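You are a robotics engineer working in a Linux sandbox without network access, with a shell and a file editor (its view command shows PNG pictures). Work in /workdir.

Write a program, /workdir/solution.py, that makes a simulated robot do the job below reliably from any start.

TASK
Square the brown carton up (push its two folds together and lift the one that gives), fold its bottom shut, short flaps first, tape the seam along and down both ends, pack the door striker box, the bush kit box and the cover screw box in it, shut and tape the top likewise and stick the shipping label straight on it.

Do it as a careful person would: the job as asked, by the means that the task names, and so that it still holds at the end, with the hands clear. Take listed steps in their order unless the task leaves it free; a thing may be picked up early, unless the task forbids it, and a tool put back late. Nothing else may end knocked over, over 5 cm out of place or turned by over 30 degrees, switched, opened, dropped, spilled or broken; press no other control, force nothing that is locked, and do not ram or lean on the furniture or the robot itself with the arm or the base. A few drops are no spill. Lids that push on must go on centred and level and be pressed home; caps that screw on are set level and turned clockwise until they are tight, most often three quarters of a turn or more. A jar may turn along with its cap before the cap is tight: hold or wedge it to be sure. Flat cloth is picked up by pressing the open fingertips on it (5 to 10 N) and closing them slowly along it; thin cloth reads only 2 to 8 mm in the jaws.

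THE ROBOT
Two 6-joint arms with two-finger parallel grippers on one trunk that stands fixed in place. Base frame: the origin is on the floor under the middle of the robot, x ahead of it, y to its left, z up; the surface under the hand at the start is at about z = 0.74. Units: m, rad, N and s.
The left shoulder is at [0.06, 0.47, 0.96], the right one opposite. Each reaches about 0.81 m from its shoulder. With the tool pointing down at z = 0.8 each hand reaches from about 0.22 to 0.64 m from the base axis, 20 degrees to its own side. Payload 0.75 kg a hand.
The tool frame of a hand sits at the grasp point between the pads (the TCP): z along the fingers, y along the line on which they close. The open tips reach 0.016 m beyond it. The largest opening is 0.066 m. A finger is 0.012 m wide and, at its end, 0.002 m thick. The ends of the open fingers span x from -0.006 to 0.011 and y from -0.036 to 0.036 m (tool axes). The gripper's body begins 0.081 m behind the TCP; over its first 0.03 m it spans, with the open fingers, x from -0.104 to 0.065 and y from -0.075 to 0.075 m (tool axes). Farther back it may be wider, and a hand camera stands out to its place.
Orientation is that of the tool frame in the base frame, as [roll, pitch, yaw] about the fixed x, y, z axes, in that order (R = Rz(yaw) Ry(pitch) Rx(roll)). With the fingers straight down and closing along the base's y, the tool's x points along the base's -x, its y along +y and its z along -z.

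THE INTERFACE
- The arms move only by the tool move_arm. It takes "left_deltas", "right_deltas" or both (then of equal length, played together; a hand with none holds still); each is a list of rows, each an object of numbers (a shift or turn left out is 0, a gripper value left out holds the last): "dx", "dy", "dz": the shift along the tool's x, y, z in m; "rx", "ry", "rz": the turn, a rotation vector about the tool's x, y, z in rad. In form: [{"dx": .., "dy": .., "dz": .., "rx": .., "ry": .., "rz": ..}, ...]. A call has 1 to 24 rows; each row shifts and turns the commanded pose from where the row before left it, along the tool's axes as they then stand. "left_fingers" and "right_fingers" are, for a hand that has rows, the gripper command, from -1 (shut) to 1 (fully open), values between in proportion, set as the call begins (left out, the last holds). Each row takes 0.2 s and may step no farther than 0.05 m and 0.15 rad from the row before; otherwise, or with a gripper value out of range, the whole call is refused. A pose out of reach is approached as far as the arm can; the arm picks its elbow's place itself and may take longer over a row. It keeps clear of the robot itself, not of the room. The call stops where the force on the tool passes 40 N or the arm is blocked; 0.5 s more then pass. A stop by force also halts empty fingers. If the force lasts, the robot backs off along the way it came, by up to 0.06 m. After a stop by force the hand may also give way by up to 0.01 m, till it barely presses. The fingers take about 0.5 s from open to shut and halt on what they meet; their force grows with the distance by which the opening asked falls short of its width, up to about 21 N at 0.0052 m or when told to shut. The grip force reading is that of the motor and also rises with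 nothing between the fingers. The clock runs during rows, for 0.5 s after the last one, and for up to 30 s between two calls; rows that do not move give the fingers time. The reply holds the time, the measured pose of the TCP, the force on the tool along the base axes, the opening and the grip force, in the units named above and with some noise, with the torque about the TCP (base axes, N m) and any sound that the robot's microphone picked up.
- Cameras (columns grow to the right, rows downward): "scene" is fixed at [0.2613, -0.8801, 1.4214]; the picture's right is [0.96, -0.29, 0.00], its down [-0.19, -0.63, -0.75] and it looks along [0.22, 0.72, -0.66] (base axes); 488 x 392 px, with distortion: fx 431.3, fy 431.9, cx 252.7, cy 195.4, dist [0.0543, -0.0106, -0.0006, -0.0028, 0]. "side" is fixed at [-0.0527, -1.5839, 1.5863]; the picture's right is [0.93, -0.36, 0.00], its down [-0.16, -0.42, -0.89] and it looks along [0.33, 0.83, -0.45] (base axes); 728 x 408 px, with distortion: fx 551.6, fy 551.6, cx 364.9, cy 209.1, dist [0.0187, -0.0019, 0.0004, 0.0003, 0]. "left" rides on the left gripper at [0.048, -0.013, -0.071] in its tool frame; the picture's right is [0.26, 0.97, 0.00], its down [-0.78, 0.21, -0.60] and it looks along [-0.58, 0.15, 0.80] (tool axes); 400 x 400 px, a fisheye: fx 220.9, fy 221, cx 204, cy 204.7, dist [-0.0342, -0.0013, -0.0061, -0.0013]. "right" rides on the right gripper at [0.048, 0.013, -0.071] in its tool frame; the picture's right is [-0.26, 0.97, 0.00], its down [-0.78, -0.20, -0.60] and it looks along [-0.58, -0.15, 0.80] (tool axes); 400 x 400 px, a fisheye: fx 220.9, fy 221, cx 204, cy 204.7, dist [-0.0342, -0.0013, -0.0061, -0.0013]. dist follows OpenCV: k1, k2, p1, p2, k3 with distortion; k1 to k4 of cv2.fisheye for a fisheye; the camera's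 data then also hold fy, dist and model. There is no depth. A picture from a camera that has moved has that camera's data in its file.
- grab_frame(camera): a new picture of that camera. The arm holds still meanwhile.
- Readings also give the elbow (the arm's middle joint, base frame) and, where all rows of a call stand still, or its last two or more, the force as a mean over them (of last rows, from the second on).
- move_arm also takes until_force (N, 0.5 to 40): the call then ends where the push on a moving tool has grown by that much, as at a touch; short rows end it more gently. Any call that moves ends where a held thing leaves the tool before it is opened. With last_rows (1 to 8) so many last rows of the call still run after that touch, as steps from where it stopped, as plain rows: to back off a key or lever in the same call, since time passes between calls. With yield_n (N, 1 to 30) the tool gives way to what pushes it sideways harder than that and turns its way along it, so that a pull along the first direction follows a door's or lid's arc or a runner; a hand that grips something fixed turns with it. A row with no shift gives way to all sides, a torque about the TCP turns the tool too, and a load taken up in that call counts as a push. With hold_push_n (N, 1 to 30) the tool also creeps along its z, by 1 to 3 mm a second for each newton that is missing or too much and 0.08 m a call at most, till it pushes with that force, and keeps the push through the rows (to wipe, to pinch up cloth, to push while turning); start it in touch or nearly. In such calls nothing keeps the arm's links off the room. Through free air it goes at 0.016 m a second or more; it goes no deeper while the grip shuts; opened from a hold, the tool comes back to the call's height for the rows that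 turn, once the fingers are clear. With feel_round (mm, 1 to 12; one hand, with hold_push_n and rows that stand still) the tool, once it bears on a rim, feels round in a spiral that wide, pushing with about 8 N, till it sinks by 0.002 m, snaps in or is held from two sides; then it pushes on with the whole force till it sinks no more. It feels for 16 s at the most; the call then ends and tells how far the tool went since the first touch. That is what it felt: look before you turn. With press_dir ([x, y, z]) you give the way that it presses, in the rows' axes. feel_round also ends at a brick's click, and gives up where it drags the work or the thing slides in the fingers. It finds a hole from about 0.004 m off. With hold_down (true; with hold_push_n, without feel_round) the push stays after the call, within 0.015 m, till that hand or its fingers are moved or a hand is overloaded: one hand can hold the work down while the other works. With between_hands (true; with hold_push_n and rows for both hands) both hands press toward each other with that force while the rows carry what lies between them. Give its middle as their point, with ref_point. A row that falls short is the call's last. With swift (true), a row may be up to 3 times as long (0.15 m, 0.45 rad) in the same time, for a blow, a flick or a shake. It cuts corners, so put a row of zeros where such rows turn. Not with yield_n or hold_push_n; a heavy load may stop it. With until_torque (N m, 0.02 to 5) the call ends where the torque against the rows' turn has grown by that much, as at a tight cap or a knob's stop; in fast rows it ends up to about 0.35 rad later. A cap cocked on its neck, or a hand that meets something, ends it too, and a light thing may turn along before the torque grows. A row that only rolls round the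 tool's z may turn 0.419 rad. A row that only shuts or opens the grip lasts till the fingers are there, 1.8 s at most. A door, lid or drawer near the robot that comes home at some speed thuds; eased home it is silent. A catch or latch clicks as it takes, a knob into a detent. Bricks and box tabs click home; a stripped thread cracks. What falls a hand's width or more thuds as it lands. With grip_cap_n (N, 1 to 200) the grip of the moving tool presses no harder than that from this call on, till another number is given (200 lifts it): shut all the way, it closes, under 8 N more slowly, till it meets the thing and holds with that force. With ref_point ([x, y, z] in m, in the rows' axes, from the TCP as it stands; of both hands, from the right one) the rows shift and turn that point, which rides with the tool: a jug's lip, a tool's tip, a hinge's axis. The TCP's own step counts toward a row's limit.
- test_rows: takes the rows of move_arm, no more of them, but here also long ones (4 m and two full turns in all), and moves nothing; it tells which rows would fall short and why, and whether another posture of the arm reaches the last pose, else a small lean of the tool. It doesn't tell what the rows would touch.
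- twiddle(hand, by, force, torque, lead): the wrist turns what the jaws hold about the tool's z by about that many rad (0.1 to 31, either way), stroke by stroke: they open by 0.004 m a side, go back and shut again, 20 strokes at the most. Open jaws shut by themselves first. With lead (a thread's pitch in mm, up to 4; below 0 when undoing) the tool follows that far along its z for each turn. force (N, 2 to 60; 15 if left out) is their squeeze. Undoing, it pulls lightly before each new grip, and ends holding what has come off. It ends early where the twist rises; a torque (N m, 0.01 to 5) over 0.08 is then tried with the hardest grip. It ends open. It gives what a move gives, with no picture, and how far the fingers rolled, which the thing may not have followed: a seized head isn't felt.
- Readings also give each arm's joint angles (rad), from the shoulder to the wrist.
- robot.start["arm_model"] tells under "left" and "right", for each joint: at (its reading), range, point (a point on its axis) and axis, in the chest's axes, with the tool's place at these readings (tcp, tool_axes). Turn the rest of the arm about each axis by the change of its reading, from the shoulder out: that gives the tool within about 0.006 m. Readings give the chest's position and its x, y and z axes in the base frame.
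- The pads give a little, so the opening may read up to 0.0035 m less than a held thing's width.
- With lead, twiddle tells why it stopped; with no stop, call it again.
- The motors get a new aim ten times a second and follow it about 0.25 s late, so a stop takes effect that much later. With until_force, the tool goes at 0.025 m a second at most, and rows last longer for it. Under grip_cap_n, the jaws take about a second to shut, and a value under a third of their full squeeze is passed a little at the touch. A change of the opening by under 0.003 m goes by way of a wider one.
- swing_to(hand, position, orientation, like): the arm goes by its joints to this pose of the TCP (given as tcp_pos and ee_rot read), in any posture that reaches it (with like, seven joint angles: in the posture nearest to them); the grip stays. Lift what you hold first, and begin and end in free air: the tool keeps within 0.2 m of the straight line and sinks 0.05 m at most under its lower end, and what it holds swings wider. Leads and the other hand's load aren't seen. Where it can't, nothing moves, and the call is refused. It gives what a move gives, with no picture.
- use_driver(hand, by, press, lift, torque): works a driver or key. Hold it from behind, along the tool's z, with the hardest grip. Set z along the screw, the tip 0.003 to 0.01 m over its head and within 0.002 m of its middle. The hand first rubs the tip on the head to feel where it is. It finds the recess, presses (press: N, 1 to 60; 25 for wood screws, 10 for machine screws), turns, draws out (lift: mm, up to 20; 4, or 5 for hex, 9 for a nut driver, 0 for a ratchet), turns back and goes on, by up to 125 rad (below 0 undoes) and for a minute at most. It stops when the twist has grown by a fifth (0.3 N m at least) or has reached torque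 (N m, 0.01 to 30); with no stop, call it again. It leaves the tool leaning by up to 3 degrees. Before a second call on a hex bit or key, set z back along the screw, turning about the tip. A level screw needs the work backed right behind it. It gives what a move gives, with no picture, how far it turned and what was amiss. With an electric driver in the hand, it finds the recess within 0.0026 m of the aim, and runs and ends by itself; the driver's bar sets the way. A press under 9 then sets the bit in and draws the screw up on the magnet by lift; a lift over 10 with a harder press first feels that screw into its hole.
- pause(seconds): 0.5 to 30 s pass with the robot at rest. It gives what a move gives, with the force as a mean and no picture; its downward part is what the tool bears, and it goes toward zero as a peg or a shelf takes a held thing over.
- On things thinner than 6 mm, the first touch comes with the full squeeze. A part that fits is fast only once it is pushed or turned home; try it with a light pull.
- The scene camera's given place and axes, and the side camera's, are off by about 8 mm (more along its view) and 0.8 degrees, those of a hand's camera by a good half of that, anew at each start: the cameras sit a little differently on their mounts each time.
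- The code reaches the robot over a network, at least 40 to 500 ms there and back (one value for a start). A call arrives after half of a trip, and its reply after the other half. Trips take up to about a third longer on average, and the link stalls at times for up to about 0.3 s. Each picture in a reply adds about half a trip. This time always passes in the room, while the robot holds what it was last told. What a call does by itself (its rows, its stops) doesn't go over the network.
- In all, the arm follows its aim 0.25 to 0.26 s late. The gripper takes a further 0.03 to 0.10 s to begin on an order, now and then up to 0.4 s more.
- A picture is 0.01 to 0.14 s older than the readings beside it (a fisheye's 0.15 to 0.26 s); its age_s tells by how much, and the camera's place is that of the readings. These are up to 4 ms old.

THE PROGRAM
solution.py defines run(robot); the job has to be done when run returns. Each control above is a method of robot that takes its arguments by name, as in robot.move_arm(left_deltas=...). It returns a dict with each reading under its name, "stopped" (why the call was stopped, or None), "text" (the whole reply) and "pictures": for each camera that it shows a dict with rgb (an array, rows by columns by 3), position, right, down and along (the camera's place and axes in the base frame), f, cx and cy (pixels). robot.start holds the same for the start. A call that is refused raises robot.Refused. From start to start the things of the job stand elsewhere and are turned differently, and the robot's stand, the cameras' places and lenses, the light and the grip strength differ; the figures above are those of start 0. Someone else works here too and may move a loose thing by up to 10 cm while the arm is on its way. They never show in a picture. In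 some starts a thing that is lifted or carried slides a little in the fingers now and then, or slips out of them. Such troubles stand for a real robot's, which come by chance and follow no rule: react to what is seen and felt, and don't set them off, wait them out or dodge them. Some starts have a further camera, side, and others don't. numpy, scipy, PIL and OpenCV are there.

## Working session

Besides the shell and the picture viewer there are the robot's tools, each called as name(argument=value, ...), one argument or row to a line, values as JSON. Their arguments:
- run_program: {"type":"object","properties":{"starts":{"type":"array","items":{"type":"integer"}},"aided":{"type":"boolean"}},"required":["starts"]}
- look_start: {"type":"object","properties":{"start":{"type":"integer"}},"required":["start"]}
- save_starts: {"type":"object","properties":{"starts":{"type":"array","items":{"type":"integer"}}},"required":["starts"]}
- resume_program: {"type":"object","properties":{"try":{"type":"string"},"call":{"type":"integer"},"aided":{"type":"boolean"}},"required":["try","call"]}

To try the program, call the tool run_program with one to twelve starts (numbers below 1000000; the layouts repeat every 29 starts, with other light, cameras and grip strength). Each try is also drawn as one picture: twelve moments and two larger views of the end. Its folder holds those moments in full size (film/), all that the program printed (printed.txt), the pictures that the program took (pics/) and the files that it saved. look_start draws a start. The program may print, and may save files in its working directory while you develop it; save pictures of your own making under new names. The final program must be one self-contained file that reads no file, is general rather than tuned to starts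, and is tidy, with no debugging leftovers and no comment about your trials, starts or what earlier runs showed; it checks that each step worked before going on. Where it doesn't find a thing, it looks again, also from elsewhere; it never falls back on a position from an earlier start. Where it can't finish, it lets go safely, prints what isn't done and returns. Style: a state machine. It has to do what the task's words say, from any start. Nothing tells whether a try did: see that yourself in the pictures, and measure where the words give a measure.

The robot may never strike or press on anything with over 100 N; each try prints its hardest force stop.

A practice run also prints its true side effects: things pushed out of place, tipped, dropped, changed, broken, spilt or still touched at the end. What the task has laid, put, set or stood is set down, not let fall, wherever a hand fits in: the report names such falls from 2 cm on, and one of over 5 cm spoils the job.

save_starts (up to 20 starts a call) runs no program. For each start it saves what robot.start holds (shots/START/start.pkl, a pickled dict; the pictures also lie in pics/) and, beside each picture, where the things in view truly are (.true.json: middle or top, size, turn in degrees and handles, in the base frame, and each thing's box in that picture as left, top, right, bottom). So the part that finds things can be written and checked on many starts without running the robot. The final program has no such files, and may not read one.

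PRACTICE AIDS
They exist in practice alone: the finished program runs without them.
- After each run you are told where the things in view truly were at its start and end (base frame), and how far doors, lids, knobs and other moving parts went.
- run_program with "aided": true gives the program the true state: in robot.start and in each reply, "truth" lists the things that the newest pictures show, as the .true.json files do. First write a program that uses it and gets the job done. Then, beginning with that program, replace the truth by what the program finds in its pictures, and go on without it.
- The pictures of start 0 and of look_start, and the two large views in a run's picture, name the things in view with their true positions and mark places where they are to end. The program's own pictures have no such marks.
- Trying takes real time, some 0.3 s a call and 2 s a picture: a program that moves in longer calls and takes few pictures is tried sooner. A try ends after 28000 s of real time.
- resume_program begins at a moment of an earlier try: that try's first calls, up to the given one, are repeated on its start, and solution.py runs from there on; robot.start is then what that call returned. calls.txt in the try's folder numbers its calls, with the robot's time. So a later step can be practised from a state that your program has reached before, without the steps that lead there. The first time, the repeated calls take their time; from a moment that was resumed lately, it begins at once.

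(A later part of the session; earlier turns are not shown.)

```bash
cd /workdir && sed -n 1561,2030p solution.py
```

```text
    def each(self, path, *args):
        return {hand: path(hand, *args) for hand in self.both}

    def cost(self, paths, touching=(), gap=OPEN):
        return sum(self.entry(hand, poses, touching, gap)[1] for hand, poses in paths.items())

    @contextmanager
    def supposing(self, changes):
        """Lets a plan be made for a room in which some things stand elsewhere."""
        room, self.room = self.room, Room({**self.room, **changes})
        try:
            yield
        finally:
            self.room = room

    # ------------------------------------------------------------ getting ready

    def survey(self):
        self.choose_rest(View(self.robot.start['pictures']['scene']))
        self.room['unseen'] = [Block(on_bench(0.6, 0, 0), (0.72, 3, 0.08)), Block(on_bench(0.85, -0.2, 0), (0.4, 0.8, 0.24))]
        self.grip({hand: OPEN for hand in self.both})
        self.search(FLAT_CARTON, spot_flat)
        self.learn_arms()
        views = [self.picture(camera) for camera in self.fixed]
        for camera, view in zip(self.fixed, views):
            view.pose = self.mounts[camera] = mounting(view, self.places[FLAT_CARTON])
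        for name in ('leaflet', GUN, 'label', *BOXES):
            self.search(name, self.spotter(name), views)
        self.margin = 0.025
        for name in (GUN, 'label', *BOXES):
            self.sight(name)
        del self.room['unseen']
        with self.supposing({name: [] for name in (FLAT_CARTON, *BOXES)}):
            self.standing_place, self.packing_place = self.choose_standing_place(), self.choose_packing_place()
        return self.make_room

    def choose_standing_place(self):
        def cost(place):
            holds = {hand: [standing_hold(hand, place, 135), standing_hold(hand, place, 90, out=0.035)] for hand in self.both}
            return self.cost(holds, gap=0) + 500 * max(0, 0.025 - self.room.space(Block(place, OVERBENT))) + 50 * norm(place.p - STATION.p)

        return min((Pose(STATION.p - vec(x, y, 0)) for x in (0, 0.015, 0.03) for y in (0, 0.03, 0.06, 0.09)), key=cost)

    def choose_packing_place(self):
        def cost(place):
            if self.room.space(bulk(CARTON, place)[0]) < 0.02:
                return np.inf
            total = self.cost(self.each(turning_over, STATION, place, self.turning_height(place))) \
                + self.cost(self.each(shifting, place, STATION, UPRIGHT, 0))
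            for name, y in SLOTS.items():
                down = slot(place, self.sizes[name], packing_grips(self.sizes[name])[0], y)
                total += self.cost({self.left: [down + Z * 0.2, down]}) + 100 * max(0, self.left.stretch(down + Z * 0.2) - 0.95)
            return total + 30 * place.apart(STATION)[0] + 3 * place.apart(STATION)[1]

        near = max(0.31, self.brink + 0.04)
        return min((on_bench(x, y, h) for x in (near, near + 0.03) for y in (-0.05, -0.03, 0) for h in turns(-16, 9, 8)), key=cost)

    def turning_height(self, place):
        swept = Block(place @ Pose(X * 0.03), (0.24, 0.26, 0.1))
        return 0.165 if self.room.space(swept, but=[CARTON, FLAT_CARTON]) > 0 else 0.23

    def squaring(self, hand, place):
        ready = lying_hold(hand, place, 2, out=0.012)
        return [ready + Z * 0.06, ready, *(lying_hold(hand, place, a) for a in (2, 30, 72)),
                *standing_up(hand, place, self.standing_place)]

    def can_square(self, place, space):
        with self.supposing({name: [] for name in (FLAT_CARTON, *BOXES)}):
            return abs(place.yaw + np.pi / 2) < 16 * DEG and 0.345 < place.p[0] < 0.47 \
                and self.room.space(bulk(FLAT_CARTON, place)[0]) > space and self.cost(self.each(self.squaring, place), ['bench'], 0) < 16

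    def choose_squaring_place(self):
        """The place nearest to the flat carton's own where it can be squared up."""
        now = self.places[FLAT_CARTON]
        if self.can_square(now, 0.008) and self.can_square(now - Y * 0.005, 0):
            return now
        options = [on_bench(x, y, yaw) for x in (0.38, 0.41, 0.44) for y in np.arange(-0.22, -0.02, 0.015) for yaw in turns(-100, -79, 10)]
        options.sort(key=lambda place: place.apart(now)[0] + 0.1 * place.apart(now)[1] + 0.25 * abs(place.yaw + np.pi / 2))
        for slack, place in product((0.015, 0.005), options):
            if all(self.can_square(place + d * slack, 0.015) for d in (-Y, X, Y * 0.5)):
                return place
        raise Trouble('there is no room to square the carton up')

    def sliding_way(self, start, goal):
        """Places by which the flat carton slides to a goal past the things that stay."""
        centre = Pose(X * HALF_WIDE)
        far, turn = (start @ centre).apart(goal @ centre)
        way, count = [start], int(max(far / 0.02, turn / (8 * DEG))) + 1
        for left in range(count, 1, -1):
            wish = (way[-1] @ centre).toward(goal @ centre, 1 / left) @ centre.inv
            way.append(max((wish + vec(x, y, 0) for x, y in product((-0.02, -0.01, 0, 0.01, 0.02), repeat=2)),
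                           key=lambda place: 5 * min(self.room.space(bulk(FLAT_CARTON, place)[0], [FLAT_CARTON, *BOXES]), 0.015)
                           + 5 * min((place @ centre).p[0], 0.36) - place.apart(wish)[0]))
        return way + [goal]

    def make_room(self):
        """Takes the boxes out of the way of the carton and the hands, then slides the flat carton into place."""
        start, goal = self.places[FLAT_CARTON], self.choose_squaring_place()
        way = self.sliding_way(start, goal)
        blocks = [bulk(FLAT_CARTON, place)[0] for place in way] + [Block(self.standing_place, OVERBENT), Block(STATION, (0.2, 0.33, 0.1))]
        blocks += [Block(STATION.toward(self.packing_place, s), (0.2, 0.29, 0.1)) for s in (0.5, 1)]
        arms = [self.shape(hand, hand.solve(lying_hold(hand, goal, a, out=0.012)), 0) for hand in self.both for a in (2, 72)]
        zone = np.vstack([*map(Block.footprint, blocks), *arms])
        in_the_way = [name for name in BOXES if self.room[name][0].distance(zone) < 0.008]
        if self.park(in_the_way + [name for name in self.awkward_boxes() if name not in in_the_way], zone):
            return self.make_room
        if in_the_way:
            raise Trouble(f'the {in_the_way[0]} cannot be put aside')
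        if goal is start:
            return self.square_up
        self.slide(way)
        return self.make_room

    def best_grip(self, hand, name, place, grips):
        """The grip that suits a box at a place best: (cost, grip)."""
        def cost(grip):
            path = [place @ grip + Z * 0.06, place @ grip]
            return self.cost({hand: path}, ['bench', name], self.jaws(name)) + 60 * max(0, hand.stretch(path[0]) - 0.95) \
                + 10 * abs(grip.R[0, 1]) + 40 * abs(grip(TIP)[0]) + 2 * grip.R[2, 2]

        return min(((cost(grip), grip) for grip in grips(self.sizes[name])), key=first)

    def jaws(self, name):
        return min(OPEN, self.sizes[name][1] + 0.022)

    def packable(self, name, place, gone=()):
        with self.supposing({**{n: [] for n in (FLAT_CARTON, name, *gone)}, CARTON: [Block(self.packing_place, (0.18, 0.25, 0.18))]}):
            return self.best_grip(self.left, name, place, packing_grips)[0] < 2.5

    def awkward_boxes(self):
        """The boxes that the left hand could not pack from where they stand, in whatever order."""
        gone = list(self.packed)
        for name in (*BOXES, *BOXES):
            if name not in gone and self.packable(name, self.places[name], gone):
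                gone.append(name)
        return [name for name in BOXES if name not in gone]

    def footing(self, name, place):
        """How far a box could move before too much of it would overhang the bench."""
        ground = Block(place, self.sizes[name]).footprint()
        return min(ground[:, 0].min() - max(self.brink, 0.25) + 0.005, 0.41 - ground[:, 1].max())

    def parking_places(self, name, zone):
        def space(place):
            block = Block(place, self.sizes[name] + (0, 0.02, 0))
            return min(block.distance(zone), self.room.space(block, [name]), self.footing(name, place))

        options = [on_bench(x, y, yaw) for x in np.arange(0.3, 0.59, 0.02) for y in np.arange(0.1, 0.37, 0.02) for yaw in turns(-90, 1, 45)]
        spaces = [(space(place), place) for place in options]
        spaces.sort(key=lambda s: s[1].apart(self.places[name])[0] - 10 * min(s[0], 0.04))
        free = [place for room, place in spaces if room > 0.01]
        yield from (place for place in free if self.packable(name, place, BOXES))
        if self.room[name][0].distance(zone) < 0.008:
            yield from free

    def passing_places(self, name, _zone):
        """Free places, on the bench or on the flat carton, from which the left hand can take a box over."""
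        flat = self.places[FLAT_CARTON]
        for yaw, y, x in product((-20, 20, 55, 90), np.arange(0.06, -0.21, -0.03), (0.36, 0.32, 0.4, 0.44, 0.52)):
            place = on_bench(x, y, yaw * DEG)
            if flat and (np.abs(flat.inv(place.p) - X * HALF_WIDE) < (0.155, 0.095, 1)).all():
                place += Z * 0.011
            elif self.room.space(Block(place, self.sizes[name]), [name]) < 0.02:
                continue
            if self.footing(name, place) > 0.01 and max(norm(place.p - hand.shoulder) for hand in self.both) < 0.72 \
                    and self.best_grip(self.left, name, place, fetching_grips)[0] < 6:
                yield place

    def park(self, names, zone):
        """Moves one of some boxes to a better place; False if none can be moved.
        One that only the right hand reaches is passed over first, one that is hemmed in is shoved free."""
        hemmed_in = list(names)
        for hand, places in ((self.left, self.parking_places), (self.right, self.passing_places)):
            plans = [(*self.best_grip(hand, name, self.places[name], fetching_grips), name) for name in hemmed_in]
            for _, grip, name in sorted((plan for plan in plans if plan[0] < np.inf), key=first):
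                if hand is self.left:
                    hemmed_in.remove(name)
                held = aligned(grip)
                for goal in (place @ Pose(R=rz(turn)) for place in places(name, zone) for turn in (0, np.pi)):
                    if self.cost({hand: [goal @ held + Z * 0.07, goal @ held]}, ['bench', FLAT_CARTON, name], self.jaws(name)) < 3:
                        self.pick(hand, name, lambda size: [grip])
                        self.set_down(hand, name, goal, held)
                        return True
        return any(self.shove_free(name) for name in hemmed_in)

    def set_down(self, hand, name, goal, grip):
        self.enter({hand: [goal @ grip + Z * 0.07, goal @ grip]}, ['bench', FLAT_CARTON])
        self.go({hand: [goal @ grip + Z * 0.015, (goal @ grip).pushing(-2 * Z)]}, 0.08)
        self.release(hand, self.jaws(name))
        self.note(name, goal)
        self.go({hand: goal @ grip + Z * 0.06})

    def shove_free(self, name):
        """Shoves or drags a box to where there is more room; False if it cannot be done."""
        def space(place):
            block = Block(place, self.sizes[name])
            return min(self.room.space(block, [name]), 0.025) + min(self.room['label'][0].distance(block.footprint()), 0.08) \
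                - 0.2 * norm(place.p - STATION.p - Y * 0.2) + 5 * min(self.footing(name, place), 0.02)

        def gain(end):
            return space(end) - now

        now = space(self.sight(name))
        return self.push(name, chain(self.shoving_plans(name, np.zeros(3), self.sizes[name] / 2, gain), self.dragging_plans(name, gain)))

    def pick(self, hand, name, grips):
        """Takes a box after a last look from close by, and returns the hand's pose in the box's frame."""
        for place in self.approaches(hand, name):
            cost, grip = self.best_grip(hand, name, place, grips)
            if cost == np.inf:
                raise Trouble(f'the {name} cannot be gripped where it is')
            self.enter({hand: [place @ grip + Z * 0.06, place @ grip]}, ['bench', name], {hand: OPEN})
        place, size = self.places[name], self.sizes[name]
        self.go({hand: place @ grip + Z * 0.03}, grips={hand: self.jaws(name)})
        self.settle(hand)
        self.go({hand: place @ grip}, 0.06)
        self.grip({hand: 0})
        if abs(hand.gap - size[1] + 0.001) > 0.005:
            raise Trouble(f'the fingers missed the {name}')
        grip = aligned(grip)
        ends = [vec(s * (size[0] - size[1]) / 2, 0, size[2] / 2) for s in (-1, 1)]
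        hand.carry(balls(grip.inv, rod(*ends, size[1] * 0.55, 3)), (0.15, grip.inv(0, 0, 0)))
        self.room[name], self.box_in_hand = [], (hand, name, place, grip)
        overhang = 0.006 - self.room['label'][1].distance(Block(place, size).footprint())
        clear = hand.aim + Z * 0.004 - self.places['label'].R @ X * 1.5 * max(overhang, 0)
        self.go({hand: [clear, clear + Z * 0.056]})
        return grip

    def release(self, hand, gap):
        hand.push, self.box_in_hand = np.zeros(3), None
        hand.carry()
        self.grip({hand: gap})

    def push_plan(self, hand, name, places, spot, inward, force):
        """The best way for a hand to go along with a spot on a thing's edge: (cost, path)."""
        if max(norm(place(spot) - hand.shoulder) for place in places) < 0.79:
            for dip, roll in LOW_AIMS:
                path = edge_push(hand, places, spot, inward, dip, roll, force)
                if path and max(map(hand.stretch, path)) < 0.985:
                    cost = self.cost({hand: path}, ['bench', name], 0)
                    if cost < 4:
                        return cost, path
        return np.inf, None

    def clamping_plans(self, way, force):
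        """Ways to take the flat carton along between two hands on opposite edges, as far as they reach."""
        grips = [(axis, a, b) for axis, span in ((0, 0.09), (1, 0.15)) for a in np.arange(-span, span + 0.01, 0.03)
                 for b in (a, a - 0.06, a + 0.06) if abs(b) < span + 0.01]
        for count in range(len(way), 1, -2):
            places, options = way[:count], []
            for (axis, a, b), sign in product(grips, (1, -1)):
                out, along = np.eye(3)[axis] * sign, np.eye(3)[1 - axis]
                edge = out * (FLAT_HALF - 0.003)
                spots = X * HALF_WIDE + edge + along * a, X * HALF_WIDE - edge + along * b
                in_slot = axis and min(abs(abs(a) - 0.035), abs(abs(b) - 0.035)) < 0.015
                if not in_slot and all(place(spots[0])[1] > place(spots[1])[1] - 0.03 for place in places):
                    far = max(norm(place(spot) - hand.shoulder) for place in places for hand, spot in zip(self.both, spots))
                    options.append((max(far, 0.7) + 0.2 * abs(a - b) + 0.1 * abs(a + b) + 0.02 * axis, spots, out))
            for _, spots, out in sorted(options, key=first)[:12]:
                paths = {hand: self.push_plan(hand, FLAT_CARTON, places, spot, out * hand.sign, force)[1]
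                         for hand, spot in zip(self.both, spots)}
                if all(paths.values()):
                    yield paths, places[-1]

    def shoving_plans(self, name, middle, half, gain):
        """Ways to shove a thing straight ahead with one hand, those that gain most first."""
        place, options = self.places[name], []
        room = min(self.room.space(Block(place @ Pose(middle), half * 2), [name]), 0.008)
        for quarter, slant, far in product(turns(0, 360, 90), turns(-24, 25, 12), (0.06, 0.04, 0.02)):
            inward, ahead = rz(quarter) @ X, rz(quarter + slant) @ X
            end = place @ Pose(ahead * far)
            if gain(end) > 0.005 and self.room.space(Block(end @ Pose(middle), half * 2), [name]) >= room - 0.001:
                spot = middle - ahead * abs(half @ inward) / np.cos(slant)
                options.append((0.02 * abs(slant) - gain(end), end, spot, inward))
        for (_, end, spot, inward), hand in product(sorted(options, key=first), self.both):
            path = self.push_plan(hand, name, [place, end], spot, inward, 0.5)[1]
            if path:
                yield {hand: path}, end

    def dragging_plans(self, name, gain):
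        """Ways to drag a box by its top, those that gain most first."""
        place, size = self.places[name], self.sizes[name]
        ends = (place + rz(turn) @ X * far for turn in turns(0, 360, 45) for far in (0.04, 0.02))
        ends = [end for end in ends if gain(end) > 0.005 and self.room.space(Block(end, size), [name]) > 0.003]
        for end, hand, (dip, roll) in product(sorted(ends, key=gain)[:-5:-1], self.both, LOW_AIMS):
            path = top_drag(hand, place(Z * size), end(Z * size), dip, roll)
            if max(map(hand.stretch, path)) < 0.985 and self.cost({hand: path}, ['bench', name], 0) < 4:
                yield {hand: path}, end

    def push(self, name, plans):
        """Carries out the first of some plans to push a thing; False if there is none."""
        paths, end = next(plans, (None, None))
        if paths is None:
            return False
        self.enter(paths, ['bench', name], {hand: 0 for hand in paths})
        self.go({hand: path[1] + Z * 0.006 for hand, path in paths.items()}, 0.08)
        self.settle(*paths)
        self.go({hand: path[1:] for hand, path in paths.items()}, 0.05)
        self.note(name, end)
        self.grip({hand: OPEN for hand in paths})
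        self.sight(name)
        return True

    def slide(self, way):
        """Slides the flat carton along a way; where two hands cannot take it, one shoves it toward them.
        Each time that it has to be done again, the hands squeeze a little harder."""
        middle = X * HALF_WIDE
        handy = STATION.p + vec(0.04, -0.04, 0)

        def gain(end):
            return norm(way[0](middle) - handy) - norm(end(middle) - handy)

        self.slides += 1
        clamping = self.clamping_plans(way, min(3 + 1.5 * self.slides, 9))
        if not self.push(FLAT_CARTON, chain(clamping, self.shoving_plans(FLAT_CARTON, middle, FLAT_HALF, gain))):
            raise Trouble('the flat carton is out of reach')

    # ------------------------------------------------------------ squaring up

    def held_opening(self):
        """How far the carton is open, in degrees, from the distance between the fingers in its two folds."""
        half = norm(self.left.at(TIP) - self.right.at(TIP)) / 2 - 0.0015
        return np.arccos(np.clip((half ** 2 - HALF_LONG ** 2 - HALF_WIDE ** 2) / (2 * HALF_LONG * HALF_WIDE), -1, 1)) / DEG

    def push_folds(self, place, offset):
        """Pushes the two folds together and lifts the one that gives.
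        It gives only where the fingers bear level with the creases, so they first feel for the bench."""
        def holds(*args, **more):
            return {hand: lying_hold(hand, place, *args, **more) + Z * lift[hand] for hand in self.both}

        lift = {hand: BENCH + 0.001 - lying_hold(hand, place, 2)(TIP)[2] for hand in self.both}
        self.go({hand: [pose + Z * 0.006, pose.pushing(-5 * Z)] for hand, pose in holds(2, out=0.012).items()}, 0.06)
        lift = {hand: hand.at(TIP)[2] - BENCH + more for hand, more in zip(self.both, (-0.001, offset - 0.002))}
        levels = {hand: pose(TIP)[2] for hand, pose in holds(2).items()}
        for _ in range(5):
            overlap = 2 * FLAT_HALF[0] - norm(self.left.at(TIP) - self.right.at(TIP))
            if overlap > 0.004:
                self.go({hand: pose + Z * 0.008 for hand, pose in holds(2, out=0.012 + overlap).items()}, 0.05)
            self.go(holds(2, out=0.008 + max(overlap, 0)), 0.05)
            self.go(holds(2, 3), 0.03)
            miss = {hand: hand.at(TIP)[2] - level for hand, level in levels.items()}
            if self.held_opening() > 25:        # a finger has passed over its fold
                levels = {hand: level - 0.001 for hand, level in levels.items()}
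                miss = {hand: max(miss[hand], 0) + 0.001 for hand in self.both}
            elif abs(miss[self.right]) < 0.0007 and abs(miss[self.left]) < 0.001:
                break
            lift = {hand: lift[hand] - 0.8 * miss[hand] for hand in self.both}
        self.go({hand: [holds(2, force)[hand] for force in (8, 14, 19)] for hand in self.both})
        for opening, force in SQUARING:
            self.go(holds(opening, force), 0.05)
            if self.held_opening() > max(opening, 25) + 16:
                raise Trouble('the fingers have slipped off the folds')
            if opening == 30 and self.held_opening() < 22:
                self.go({hand: [holds(2, 12)[hand], holds(2, 3)[hand], holds(2, out=0.012)[hand]] for hand in self.both}, 0.05)
                raise Trouble('the carton stays flat')

    def square_up(self):
        place = self.places[FLAT_CARTON]
        with self.supposing({FLAT_CARTON: []}):
            self.enter(self.each(self.squaring, place), ['bench'], {hand: 0 for hand in self.both})
        if not self.measure(FLAT_CARTON, [self.picture(camera) for camera in (LEFT, RIGHT, 'scene')]):
            self.sight(FLAT_CARTON)
        if self.places[FLAT_CARTON].apart(place)[0] > 0.008:
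            return self.make_room
        place = self.places[FLAT_CARTON]
        self.push_folds(place, (0.0005, 0.002, -0.001, 0.0012)[self.setbacks['square_up'] % 4])
        self.note(FLAT_CARTON, None)
        self.go(self.each(standing_up, place, self.standing_place), 0.08)
        self.middle, self.opening = BOTTOM_UP, np.pi / 2
        self.note(CARTON, self.standing_place)
        return self.break_creases

    def break_creases(self):
        """Bends the walls on past square, so far that they spring back to it."""
        place, asked = self.standing_place, 90
        while self.held_opening() < 124 and asked < 155:
            asked += min(15, 128 - self.held_opening())
            self.go(self.each(standing_hold, place, asked, 3), 0.04)
        self.wait(3)
        self.go({hand: [standing_hold(hand, place, a) for a in (120, 105, 90)] + [standing_hold(hand, place, 90, out=0.035)]
                 for hand in self.both}, 0.04)
        self.go({hand: hand.aim + Z * 0.04 for hand in self.both}, grips={hand: OPEN for hand in self.both})
        return self.set_at_station

    def set_at_station(self):
        self.bring_to_station((0, 0, 0, 0), 0.012, 4)
        self.achieve('square the carton up')
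        return self.fold_short_flaps

    def bring_to_station(self, flaps, far, turned):
        for _ in range(7):
            place = self.sight_carton(flaps)
            if place.near(STATION, far, turned):
                return
            if self.can_shift(place, STATION):
                self.shift_carton(STATION)
            else:
                self.spin_carton(wrap(STATION.yaw / 2 - place.yaw))
        raise Trouble('the carton does not come to stand where it can be taped')

    @property
    def squeeze(self):
        return 10 if self.packed else 6

    def can_shift(self, start, end):
        with self.supposing({CARTON: []}):
            paths = self.each(shifting, start, end, self.middle, 0).items()
            return abs(start.yaw) < 45 * DEG and all(self.entry(hand, path, least=-0.006)[1] < 15 for hand, path in paths)

    def shift_carton(self, end):
        self.clamp_along(self.each(shifting, self.places[CARTON], end, self.middle, self.squeeze), end)

    def spin_carton(self, wanted):
        """Makes as much of a turn as the hands can, with shut fingers on whichever two walls let them go farthest."""
        def cost(spot):
            return norm(spot - STATION.p) - 10 * min(self.room.distance(np.array([[*spot, 0.145]]), ['bench', CARTON]), 0)

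        place, strokes = self.places[CARTON], []
        for quarter, reach in zip(turns(0, 360, 90), (OUTER_LONG, HALF_WIDE + CARD) * 2):
            start = place @ Pose(R=rz(quarter))
            if -28 * DEG < start.yaw < 80 * DEG:
                turn = np.clip(start.yaw + wanted, -25 * DEG, 78 * DEG) - start.yaw
                strokes.append((abs(wanted - turn), turn, start, reach))
        _, turn, start, reach = min(strokes, key=first)
        spot = min((STATION.p - vec(x, y, 0) for x in (0, 0.015) for y in (0, 0.02, 0.04, 0.06)), key=cost)
        paths = self.each(shifting, start, Pose(spot, rz(turn) @ start.R), self.middle, self.squeeze, reach, 55, 0.5)
        self.clamp_along(paths, Pose(spot, rz(turn) @ place.R), (0, 0))

    def clamp_along(self, paths, end, gaps=(OPEN, OPEN)):
        self.grip(dict(zip(self.both, gaps)))
        with self.supposing({CARTON: []}):
            goals = self.entries(paths)
        self.travel(goals)
        self.go({hand: path[1] for hand, path in paths.items()})
        self.settle(*self.both)
        self.go({hand: path[2:-5] for hand, path in paths.items()}, 0.055)
        self.move({hand: path[-5:-3] for hand, path in paths.items()}, 0.04)       # a stop means that the carton is down
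        self.move({hand: path[-3:] for hand, path in paths.items()}, 0.055)
        self.note(CARTON, end)

    # ------------------------------------------------------------ folding shut

    def fold_short_flaps(self):
        """Both at once, and far down, so that they stay nearly level."""
        top = self.top
        paths = {hand: [short_flap(hand, top, 0, 0.035)] + [short_flap(hand, top, a) for a in (*range(0, 121, 15), 133)]
                 for hand in self.both}
        self.grip({hand: 0 for hand in self.both})
        with self.supposing({CARTON: []}):
            goals = self.entries(paths)
        self.travel(goals)
        self.go({hand: path[1:] for hand, path in paths.items()}, 0.07)
        self.wait(10)
        self.go({hand: path[-2:4:-1] + [path[5] + Z * 0.07 - top.R @ Y * hand.sign * 0.08] for hand, path in paths.items()}, 0.08)
        self.grip({hand: OPEN for hand in self.both})
        self.sight_carton((0, 82, 0, 82))
        return self.fold_long_flaps

    def fold_long_flaps(self):
        top, left, right = self.top, self.left, self.right
        self.grip({left: 0.04, right: OPEN})
        with self.supposing({CARTON: []}):
            goals = self.entries({right: [wedge(top, 0.12), wedge(top, 0)], left: pinching(left, top)})
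        self.travel(goals)
        self.go({left: pinching(left, top)[1:3], right: [wedge(top, 0.06), wedge(top, 0.025)]}, 0.1)
        self.settle(left, right)
        self.take_flap(left)
        self.go({right: wedge(top, -0.018)}, 0.05)
        self.go({left: [pinch(left, top, a).pushing(-3 * Z) for a in (15, 30, 45, 55)]}, 0.08)
```

```bash
cd /workdir && sed -n 2031,2514p solution.py
```

```text
        self.go({right: wedge(top, 0.12)}, 0.1, {right: 0.04})
        self.go({left: [pinch(left, top, a).pushing(-3 * Z) for a in (70, 80)]}, 0.08)
        with self.supposing({CARTON: []}):
            goals = self.entries({right: pinching(right, top)})
        self.travel(goals)
        self.go({right: pinching(right, top)[1:3]}, 0.1)
        self.settle(right)
        self.take_flap(right)
        angles = (15, 30, 45, 60, 70, 80)
        self.go({right: [pinch(right, top, a).pushing(-Z) for a in angles],
                 left: [pinch(left, top, 80).pushing(-3 * Z * (1 - a / 80)) for a in angles]}, 0.08)
        self.wait(4)
        self.go({left: [pinch(left, top, a) for a in (68, 55)]}, 0.1)
        self.grip({left: 0.02})
        self.go({left: [pinch(left, top, 48, 0.05), pinch(left, top, 48, 0.06) + Z * 0.05]}, 0.1)
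        self.flaps = vec(45, 85, 80, 85) * DEG
        self.note(CARTON, self.places[CARTON])
        self.enter({left: [seam_hold(top, 35, 0.03) + Z * 0.03, seam_hold(top, 90), side_hold(top)]}, [CARTON], {left: OPEN})
        self.go({left: seam_hold(top, 35, 0.03)})
        self.go({left: [seam_hold(top, a, 0, force) for a, force in ((45, 0), (60, 3), (75, 5), (80, 5))]}, 0.05)
        self.grip({right: 0.008})
        self.go({right: pinch(right, top, 78, 0.06)}, 0.1)
        self.go({left: seam_hold(top, 90, 0, 15), right: pinch(right, top, 78, 0.1) + Z * 0.05}, 0.06)
        return self.take_gun

    def take_flap(self, hand):
        self.grip({hand: 0})
        if not 0.001 < hand.gap < 0.008:
            raise Trouble('the fingers missed the flap')

    # ------------------------------------------------------------ taping

    def roller(self, y, z, tilt, push=(0, 0, 0)):
        return (gun_on_seam(self.top, y, z, tilt) @ self.gun_grip).pushing(self.top.R @ push)

    def roller_at(self):
        return self.top.inv(self.right.at(self.right.bears_at))

    @contextmanager
    def level_wrist(self):
        """Keeps the right forearm from rolling while the wrist passes through straight."""
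        self.right.stride[3] = 0.01
        try:
            yield
        finally:
            self.right.stride[3] = self.right.stride[0]

    def choose_tipping_place(self):
        """Where the lying gun can be rolled onto its roll by bending the wrist alone."""
        def cost(option):
            heading, far, lying = option
            with self.level_wrist():
                effort = self.cost({self.right: [tipped(lying, a) @ GUN_GRIP for a in range(0, 91, 15)]}, ['bench', GUN], 0.02)
            gun = balls(lying, GUN_BALLS)
            space = min(self.room.distance(gun, ['bench', GUN]), Block(STATION, (0.16, 0.6, 0.1)).distance(gun))
            return effort + abs(heading + 15) / 10 + 30 * abs(far - 0.53) + 500 * max(0, 0.015 - space)

        foot = vec(*self.right.foot(self.right.shoulder)[:2], BENCH + GUN_HEIGHT + GUN_GRIP.p[2])
        return min(((heading, far, put(GUN_GRIP.p, foot + rz(heading * DEG) @ X * far, rz((heading + 92) * DEG)))
                    for heading in (-38, -32, -25, -15, -5) for far in (0.5, 0.53)), key=cost)[2]

    def gun_posture(self, pose):
        for turn in turns(0, 41, 4):
            for q in self.right.solutions(Pose(pose.p, rz(turn) @ pose.R)):
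                if q[4] > 0 and q[5] > 0:
                    return q
        raise Trouble('the tape gun is out of reach')

    def bear_gun(self, lifted):
        inward = self.gun_grip.inv
        load = (0.65, inward(0.01, 0, 0)) if lifted else (0.2, np.zeros(3))
        self.right.carry(balls(inward, GUN_BALLS), load, inward(ROLLER if lifted else HUB))
        self.gun_lifted = lifted

    def grip_gun(self):
        """Grips the lying gun by its handle after a last look from close by, and returns its frame."""
        right = self.right
        self.grip({right: OPEN})
        for place in self.approaches(right, GUN):
            self.travel({right: self.gun_posture((place + Z * (GUN_HEIGHT + 0.09)) @ GUN_GRIP)})
        gun = self.places[GUN] + Z * GUN_HEIGHT
        self.go({right: [gun @ GUN_GRIP + Z * 0.06, gun @ GUN_GRIP]}, 0.08, {right: 0.05})
        self.settle(right)
        self.grip({right: 0})
        if abs(right.gap - 0.02) > 0.005:
            raise Trouble('the fingers missed the tape gun')
        self.gun_grip, self.room[GUN] = GUN_GRIP + (gun.inv(right.at.p) - GUN_GRIP.p) * (1, 0, 1), []
        self.bear_gun(False)
        return gun

    def leave_gun(self, gun):
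        self.release(self.right, 0.05)
        self.note(GUN, on_bench(*flat_values(gun)))
        self.go({self.right: self.right.aim + Z * 0.09}, grips={self.right: OPEN})
        if not self.measure(GUN, [self.picture(RIGHT)]):
            self.sight(GUN)

    def slide_gun(self, back):
        """Slides the lying gun from its own place to the tipping place, or back. It is drawn clear before it turns."""
        drawn = self.gun_home @ Pose(-X * 0.03)
        way = [self.gun_home, drawn, put(HUB, drawn(HUB), self.tipping_place.R), self.tipping_place][::-1 if back else 1]
        self.go({self.right: [gun @ self.gun_grip for gun in way[1:]]}, 0.08)
        self.leave_gun(way[-1])

    def gun_lies_at(self, gun):
        return self.places[GUN].near(gun - Z * GUN_HEIGHT, 0.025, 12)

    def allow_for_slip(self):
        """Measures with the hand's own camera how the gun sits in the fingers."""
        seen = gun_in_hand(self.picture(RIGHT), GUN_GRIP)
        if seen is None:
            raise Trouble('the tape gun sits askew in the fingers')
        self.gun_grip = seen.inv
        self.bear_gun(True)

    def tip_gun(self, angles):
        """Rolls the gun on the rim of its roll. The rows step over the posture in which the wrist is straight."""
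        right = self.right
        with self.level_wrist():
            track = self.tracks({right: [tipped(self.tipping_place, a) @ self.gun_grip for a in angles]}, 0.08)[right]
        coarse = [right.goal, *map(first, track)]
        fine = np.linspace(coarse[:-1], coarse[1:], 12, axis=1).reshape(-1, 6)
        bends = np.round((fine[:, 4] + right.trim[4]) / 0.14)
        if not self.play({right: [(q,) for q in fine[np.diff(bends, append=np.inf) != 0]]}):
            raise Trouble('the tape gun does not tip')

    def take_gun(self):
        """Slides the gun to where it can be tipped, grips it afresh and rolls it up onto its roll."""
        right = self.right
        self.sight_carton((88, 90, 88, 90))
        if not (self.gun_home and self.gun_lies_at(self.tipping_place)):
            gun = self.grip_gun()
            self.gun_home, self.tipping_place = self.gun_home or gun, self.choose_tipping_place()
            self.slide_gun(back=False)
        self.grip_gun()
        self.go({right: self.tipping_place @ self.gun_grip}, 0.05)
        self.tip_gun(range(10, 91, 10))
        self.bear_gun(True)
        self.go({right: [right.aim + Z * 0.03, self.roller(-0.19, -0.025, 56)]}, 0.07)
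        self.allow_for_slip()
        if not self.gun_grip.near(GUN_GRIP, 0.012, 10):
            raise Trouble('the tape gun has slid in the fingers')
        return self.tape_near_end

    def bear_on_end(self, y, stages, force):
        """Presses the roller on an end wall at y through stages of (z, tilt), while the left hand
        holds the carton against it. Returns the y at which the roller bears."""
        hold = self.left.aim.pushing(self.top.R @ vec(0, -np.clip(force, -5, 5), -HOLDING))
        self.go({self.right: [self.roller(y, *stage, vec(0, 1, 0.15) * force) for stage in stages], self.left: [hold] * len(stages)}, 0.035)
        return self.roller_at()[1]

    def press_tape(self, y, stage, forces):
        """Presses harder and harder till the tape is heard to take or the gun prises the jaws open."""
        self.heard = ''
        for force in forces:
            felt = self.bear_on_end(y, [stage], force)
            if 'rip' in self.heard or self.right.gap > 0.025:
                break
        return felt

    def tape_near_end(self):
        """Sticks the tape on at the foot of its leg, then rolls up the wall where that was felt."""
        leg = NEAR_LEG[self.middle]
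        self.go({self.right: self.roller(-ON_WALL - 0.007, *leg[0])}, 0.05)
        self.settle(self.right)
        gap, wall = self.right.gap, self.press_tape(-ON_WALL, leg[0], range(3, 16, 2))
        if 'rip' not in self.heard:
            raise Trouble('the tape does not take on the carton')
        edge = self.bear_on_end(wall, leg, 7)
        if self.right.gap > gap + 0.0005:       # the tape has drawn the gun's nose down
            self.allow_for_slip()
            edge = self.bear_on_end(wall, leg[-1:], 7)
        self.bear_on_end(edge - 0.004, leg[-1:], 0)
        self.note(CARTON, self.places[CARTON] @ Pose(Y * np.clip(wall + ON_WALL - 0.002, -0.012, 0.012)))
        return self.tape_seam

    def roll_to(self, y):
        """Rolls along the seam at the height at which the roller was felt to bear."""
        _, start, level = self.roller_at()
        self.heard = ''
        self.go({self.right: [self.roller(along, level, 0, Y - 13 * Z) for along in (start + 0.005, y)]}, 0.035)
        if 'rip' not in self.heard or 'snap' in self.heard:
            raise Trouble('the tape does not run on along the seam')

    def tape_seam(self):
        """The roller rounds the edges without pressure. Half-way, the tape holds the flaps and the left hand makes way."""
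        left, right, roller = self.left, self.right, self.roller
        self.go({right: [roller(-ON_WALL - 0.006, 0.026, 56), roller(-0.11, 0.028, 0)]}, 0.05)
        self.allow_for_slip()
        self.go({right: [roller(-0.093, 0.024, 0), roller(-0.093, 0.012, 0, Y - 10 * Z)]}, 0.04)
        self.roll_to(0)
        if not self.flaps_stuck:
            self.go({left: left.aim.pushing() + Z * 0.02}, 0.05)
            self.go({left: side_hold(self.top) + Z * 0.02}, 0.1, {left: 0.003})
            self.go({left: side_hold(self.top).pushing(-HOLDING * Z)}, 0.05)
            self.flaps_stuck = True
        self.roll_to(0.103)
        return self.tape_far_end

    def tape_far_end(self):
        right, roller, wall, leg = self.right, self.roller, ON_WALL, FAR_LEG[self.middle]
        self.go({right: [roller(0.103, 0.026, -5), roller(0.108, 0.028, -76), roller(wall + 0.006, 0.026, -76)]}, 0.06)
        self.allow_for_slip()
        self.go({right: roller(wall + 0.006, *leg[0])}, 0.04)
        self.settle(right)
        for stage, least in zip(leg, (5, 7, 7)):
            wall = self.press_tape(wall, stage, range(-least, -14, -3))
        return self.lay_gun_down if 'snap' in self.heard else self.cut_tape

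    def cut_tape(self):
        """Tips the blade onto the tape; failing that, draws the tape over it."""
        for y, tilt, force in ((ON_WALL, -38, 5), (ON_WALL + 0.005, -33, 8), (0.15, -35, 0), (0.18, -35, 0), (0.22, -35, 0)):
            self.bear_on_end(y, [(-0.046, tilt)], -force)
            if 'snap' in self.heard:
                self.bear_on_end(y + 0.012, [(-0.046, tilt)], 0)
                return self.lay_gun_down
        raise Trouble('the tape was not heard to part')

    def lay_gun_down(self):
        right, lying, roller = self.right, self.tipping_place, self.roller
        _, y, z = self.roller_at()
        clear = np.sign(y) * 0.025 * (z < 0)
        away = roller(np.clip(y + clear, -0.2, 0.15), 0.045, np.interp(y, (-ON_WALL, ON_WALL), (56, -15)))
        self.go({right: [right.aim.pushing() + self.top.R @ Y * clear, away, roller(-0.2, 0.045, 56)]}, 0.1)
        with suppress(Trouble):
            self.allow_for_slip()
        self.gun_grip = grip = put(self.gun_grip.inv(HUB), HUB, GUN_GRIP.R)
        self.go({right: [tipped(lying, 90) @ grip + Z * 0.03, tipped(lying, 90) @ grip]}, 0.08)
        self.bear_gun(False)
        self.tip_gun(range(80, -1, -10))
        self.leave_gun(lying)
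        return self.check_tape if self.flaps_stuck else self.take_gun

    def right_gun(self):
        """Finds a gun that has left the fingers and brings it, step by step, to lie as it is gripped."""
        right, (place, rest) = self.right, self.sight_fallen_gun()
        if rest is HUB_UP and any(place.near(good, 0.06, 25) for good in (CLEARING, self.gun_home, self.tipping_place)):
            self.note(GUN, place)
            return self.check_tape if self.flaps_stuck else self.take_gun
        ways = flipping_ways(place) if rest is HUB_DOWN and place.near(CLEARING, 0.06, 25) else clearing_ways(place, rest)
        back, up = Pose(-Z * 0.05), Z * 1.3 * self.room[GUN][0].half[2]
        paths = [[way[0] @ back + up, way[0] @ back, *way] for way in ways]
        with self.supposing({GUN: []}):
            path = next((path for most in (5, 15) for path in paths if self.cost({right: path}, ['bench']) < most), paths[0])
            goals = self.entries({right: path}, ['bench'])
        self.travel(goals)
        self.go({right: path[1:3]}, 0.08)
        self.grip({right: 0})
        self.go({right: path[3:]}, 0.08)
        self.grip({right: OPEN})
        self.go({right: [path[-1] @ back, path[-1] @ back + Z * 0.05]}, 0.04)
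        return self.right_gun

    def check_tape(self):
        self.go({self.left: self.left.aim.pushing() + Z * 0.05}, 0.06)
        self.grip({self.left: OPEN})
        self.bring_to_station(SHUT, 0.025, 8)
        self.enter(self.each(facing_end, self.top))
        views, leg = [*self.views, *map(self.picture, HANDS)], 0.053 if self.visits['tape_again'] < 2 else 0.034
        lines = [(-0.1 * Y, 0.1 * Y, Z, 0)] + [(end * OUTER_LONG - Z * 0.013, end * OUTER_LONG - Z * leg, end, 0.6) for end in (-Y, Y)]
        seam, near_end, far_end = (taped(views, self.top, *line) for line in lines)
        if near_end and not far_end:        # the ends change places: the tape takes best where the gun begins
            self.note(CARTON, self.places[CARTON] @ Pose(R=rz(np.pi)))
        if not (seam and near_end and far_end):
            print('check_tape: the tape has a gap')
            return self.tape_again if self.visits['tape_again'] < 5 else self.give_up
        self.flaps_stuck = False
        self.achieve('tape the top' if self.packed else 'tape the bottom')
        return self.put_gun_back if self.packed else self.turn_over

    def tape_again(self):
        self.bring_to_station(SHUT, 0.015, 4)
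        hold = side_hold(self.top)
        self.enter({self.left: [hold + Z * 0.05, hold]}, [CARTON], {self.left: 0.003})
        self.go({self.left: [hold, hold.pushing(-HOLDING * Z)]}, 0.06)
        return self.take_gun

    def put_gun_back(self):
        self.grip_gun()
        self.slide_gun(back=True)
        if not self.gun_lies_at(self.gun_home):
            raise Trouble('the tape gun is not back in its place')
        self.achieve('put the tape gun back')
        return self.make_room_for_label

    # ------------------------------------------------------------ packing

    def turn_over(self):
        """One hand is open and one shut, so that the carton is borne at three points and cannot swing round."""
        end = self.packing_place
        if self.setbacks['turn_over']:
            self.bring_to_station(SHUT, 0.01, 3)
        self.clamp_along(self.each(turning_over, self.places[CARTON], end, self.turning_height(end)), end, (OPEN, 0.003))
        self.middle, self.opening = UPRIGHT, np.pi - self.opening
        return self.pack

    def lies_inside(self, name):
        """Whether the left hand's camera sees the colour of a box on the carton's floor."""
        carton = self.places[CARTON]
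        floor = carton(level_grid((-0.07, -0.105), (0.07, 0.105), 0.002, 0.035))
        looks = (self.look(self.left, carton.p, 0.33, slope, [CARTON]) for slope in (88, 75))
        for view in chain([self.picture(LEFT)], looks):
            if view.sample(colour_mask(view, BOXES[name][0]), floor).sum() > 40:
                return True
        return False

    def pack(self):
        left, carton = self.left, self.sight_carton((0, 0, 0, 0))
        if not carton.near(self.packing_place, 0.035, 15):
            self.shift_carton(self.packing_place)
            return self.pack
        self.travel({self.right: self.rest[self.right]})
        waiting = [name for name in BOXES if name not in self.packed]
        cost, name = min(((max(self.best_grip(left, name, self.places[name], packing_grips)[0], 2.5), name) for name in waiting), key=first)
        if cost > 6:
            if not self.park(waiting, Block(carton, (0.2, 0.29, 0.1)).footprint()):
                raise Trouble(f'the {name} cannot be taken from where it is')
            return self.pack
        grip = self.pick(left, name, packing_grips)
        down = slot(carton, self.sizes[name], grip, SLOTS[name])
        with self.supposing({CARTON: []}):
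            goals = self.entries({left: [down + Z * 0.2, down]}, ['bench'])
        self.travel(goals)
        self.settle(left)
        self.go({left: down + Z * 0.04}, 0.08)
        self.move({left: down}, 0.03)
        self.release(left, min(OPEN, self.sizes[name][1] + 0.012))
        self.go({left: [down + Z * 0.03, down + Z * 0.2]}, 0.08)
        if not self.lies_inside(name):
            raise Trouble(f'the {name} is not in the carton')
        self.packed.append(name)
        self.achieve(f'pack the {name}')
        return self.set_at_station if len(self.packed) == len(BOXES) else self.pack

    # ------------------------------------------------------------ labelling

    def label_plan(self, place):
        """The best way to label a carton that stands at a place: (cost, grip, the left hand's way to peel the label)."""
        top, plans = place + Z * 2 * UPRIGHT, []
        with self.supposing({CARTON: bulk(CARTON, place, self.height)}):
            for skew, roll in product((-30, -45, -60, -72), (90, -90)):
                grip = label_grip(skew, roll)
                cost = self.cost({self.left: laying(top, grip)}, [CARTON], 0) + abs(skew + 45) / 30
                for tilt in (20, 30, 40):
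                    path = peeling(self.places['label'], grip, tilt)
                    plans.append((cost + self.cost({self.left: path}, ['label'], 0.03) + tilt / 10 - 2, grip, path))
        return min(plans, key=first)

    def make_room_for_label(self):
        now = self.places[CARTON]
        if self.label_plan(now)[0] > 4:
            others = [STATION + vec(x, y, 0) for x, y in ((-0.03, -0.03), (-0.04, -0.08), (-0.02, -0.13), (0.04, -0.08))]
            place = min([now] + [p for p in others if self.room.space(bulk(CARTON, p)[0], [CARTON]) > 0.04],
                        key=lambda p: self.label_plan(p)[0] + 30 * p.apart(now)[0])
            if place is not now:
                self.shift_carton(place)
                self.sight_carton(SHUT)
        return self.take_label

    def take_label(self):
        left = self.left
        self.sight('label')
        _, self.label_grip, path = self.label_plan(self.places[CARTON])
        self.enter({left: path}, ['label'], {left: 0.03})
        self.go({left: path[1]})
        self.settle(left)
        self.go({left: path[2]}, 0.04)
        self.grip({left: 0})
        self.go({left: path[3:]}, 0.04)
        left.carry(balls(self.label_grip.inv, np.c_[np.vstack(drooping_label_faces(Pose(), 0.02)), np.zeros(16)]))
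        return self.lay_label

    def lay_label(self):
        """Measures how the label hangs in the fingers, lays it on the carton and hands it over to the right hand."""
        left, right, top = self.left, self.right, self.top
        self.enter({left: laying(top, self.label_grip), right: watching(top)}, [CARTON], {right: OPEN})
        view, held = self.picture(RIGHT), left.at @ self.label_grip.inv

        def slip(v):
            return put(LABEL_END, LABEL_END + v[:3], rz(v[3]))

        fit = Fit([view], 'white', lambda v: drooping_label_faces(held @ slip(v) @ Pose(R=rx(v[4])), v[5]),
                  (0, 0, 0, 0, 0, 0.018), (0.008, 0.008, 0.002, 0.15, 0.05, 0.008))
        if fit.share < 0.5:
            raise Trouble('the label is not in the fingers')
        path = laying(top, slip(fit.values * (1, 1, 0, 1, 0, 0)).inv @ self.label_grip)
        self.go({left: path[1]}, 0.05)
        self.settle(left)
        self.go({left: path[2]}, 0.03)
        self.go({right: pat(top, 0.04, 0.03)}, grips={right: 0.036})
        self.go({right: [pat(top, 0.04, 0, 5), pat(top, 0.04, 0.012), pat(top, 0.02, 0.012), pat(top, 0.02, 0, 5)]}, 0.05)
        self.release(left, 0.008)
        self.go({left: path[3]}, 0.03)
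        self.go({left: path[4]})
        return self.press_label

    def press_label(self):
        top = self.top
        for x in np.linspace(0.045, -0.045, 10):
            self.go({self.right: [self.right.aim.pushing() + Z * 0.01, pat(top, x, 0.01), pat(top, x, 0, 6), pat(top, x, 0, 6)]}, 0.06)
        self.go({self.right: [pat(top, -0.045, 0.03), watching(top)[0]]}, grips={self.right: OPEN})
        view = self.picture(RIGHT)
        self.sight_carton(SHUT)
        seat = label_seat(self.top) - Z * FEEDER[2]
        fit, place = fit_place([view], 'white', label_faces, seat)
        if fit.share < 0.6 or place.apart(seat)[1] > 6 * DEG:
            raise Trouble('the label does not lie flat and straight')
        self.stand_back()
        self.achieve('stick the label on')
        return None

    # ------------------------------------------------------------ the machine

    def achieve(self, goal):
        if goal in self.goals:
            self.goals.remove(goal)
            self.visits.clear()
            self.setbacks.clear()

    def let_go(self, hands):
        """Puts a box back that is still held, and takes some hands off the work."""
        if self.box_in_hand and self.box_in_hand[0].gap > 0.02:
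            self.set_down(*self.box_in_hand)
        self.move({hand: hand.aim.pushing() for hand in hands})
        for hand in hands:
            self.release(hand, min(hand.gap + 0.02, OPEN))
        self.move({hand: hand.aim @ Pose(-Z * 0.045) + Z * 0.02 for hand in hands}, 0.05)
        self.grip({hand: OPEN for hand in hands})

    def recover(self):
        """Frees the hands, finds what was lost and chooses the state from which to try again."""
        failed = self.failed
        taping = failed in (self.take_gun, self.tape_near_end, self.tape_seam, self.tape_far_end, self.cut_tape,
                            self.lay_gun_down, self.right_gun)
        if taping:
            self.move({self.left: self.left.aim, self.right: self.right.aim.pushing()})
        if self.gun_lifted and self.right.gap > 0.012:
            return self.lay_gun_down
        self.gun_lifted = False
        if taping:
            self.let_go([self.right])
            return self.right_gun if self.gun_home else self.take_gun
        self.let_go(self.both)
        for name in (GUN, *BOXES):
            if self.room.get(name) == [] and name not in self.packed:
                self.sight(name)
        if failed in (self.make_room, self.square_up):
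            self.sight(FLAT_CARTON)
            return self.make_room
        if failed in (self.break_creases, self.fold_short_flaps, self.fold_long_flaps):
            return self.set_at_station
        return self.take_label if failed == self.lay_label else failed

    def give_up(self):
        if self.gun_lifted:
            with suppress(Exception):
                self.lay_gun_down()
        with suppress(Exception):
            self.let_go(self.both)
            self.stand_back()

    def step(self, state):
        name = state.__name__
        self.visits[name] += 1
        if self.visits[name] > 16 or self.setbacks[name] > 4:
            return self.give_up
        try:
            return state()
        except Exception as trouble:
            print(f'{name}: {trouble}')
            self.setbacks[name] += 1
            if state != self.recover:
                self.failed = state
            return self.recover

    def run(self):
        state = self.survey
        while state:
            state = self.step(state)
        print(f"Not done: {', '.join(self.goals)}." if self.goals else 'The job is done.')


def run(robot):
    Job(robot).run()
```

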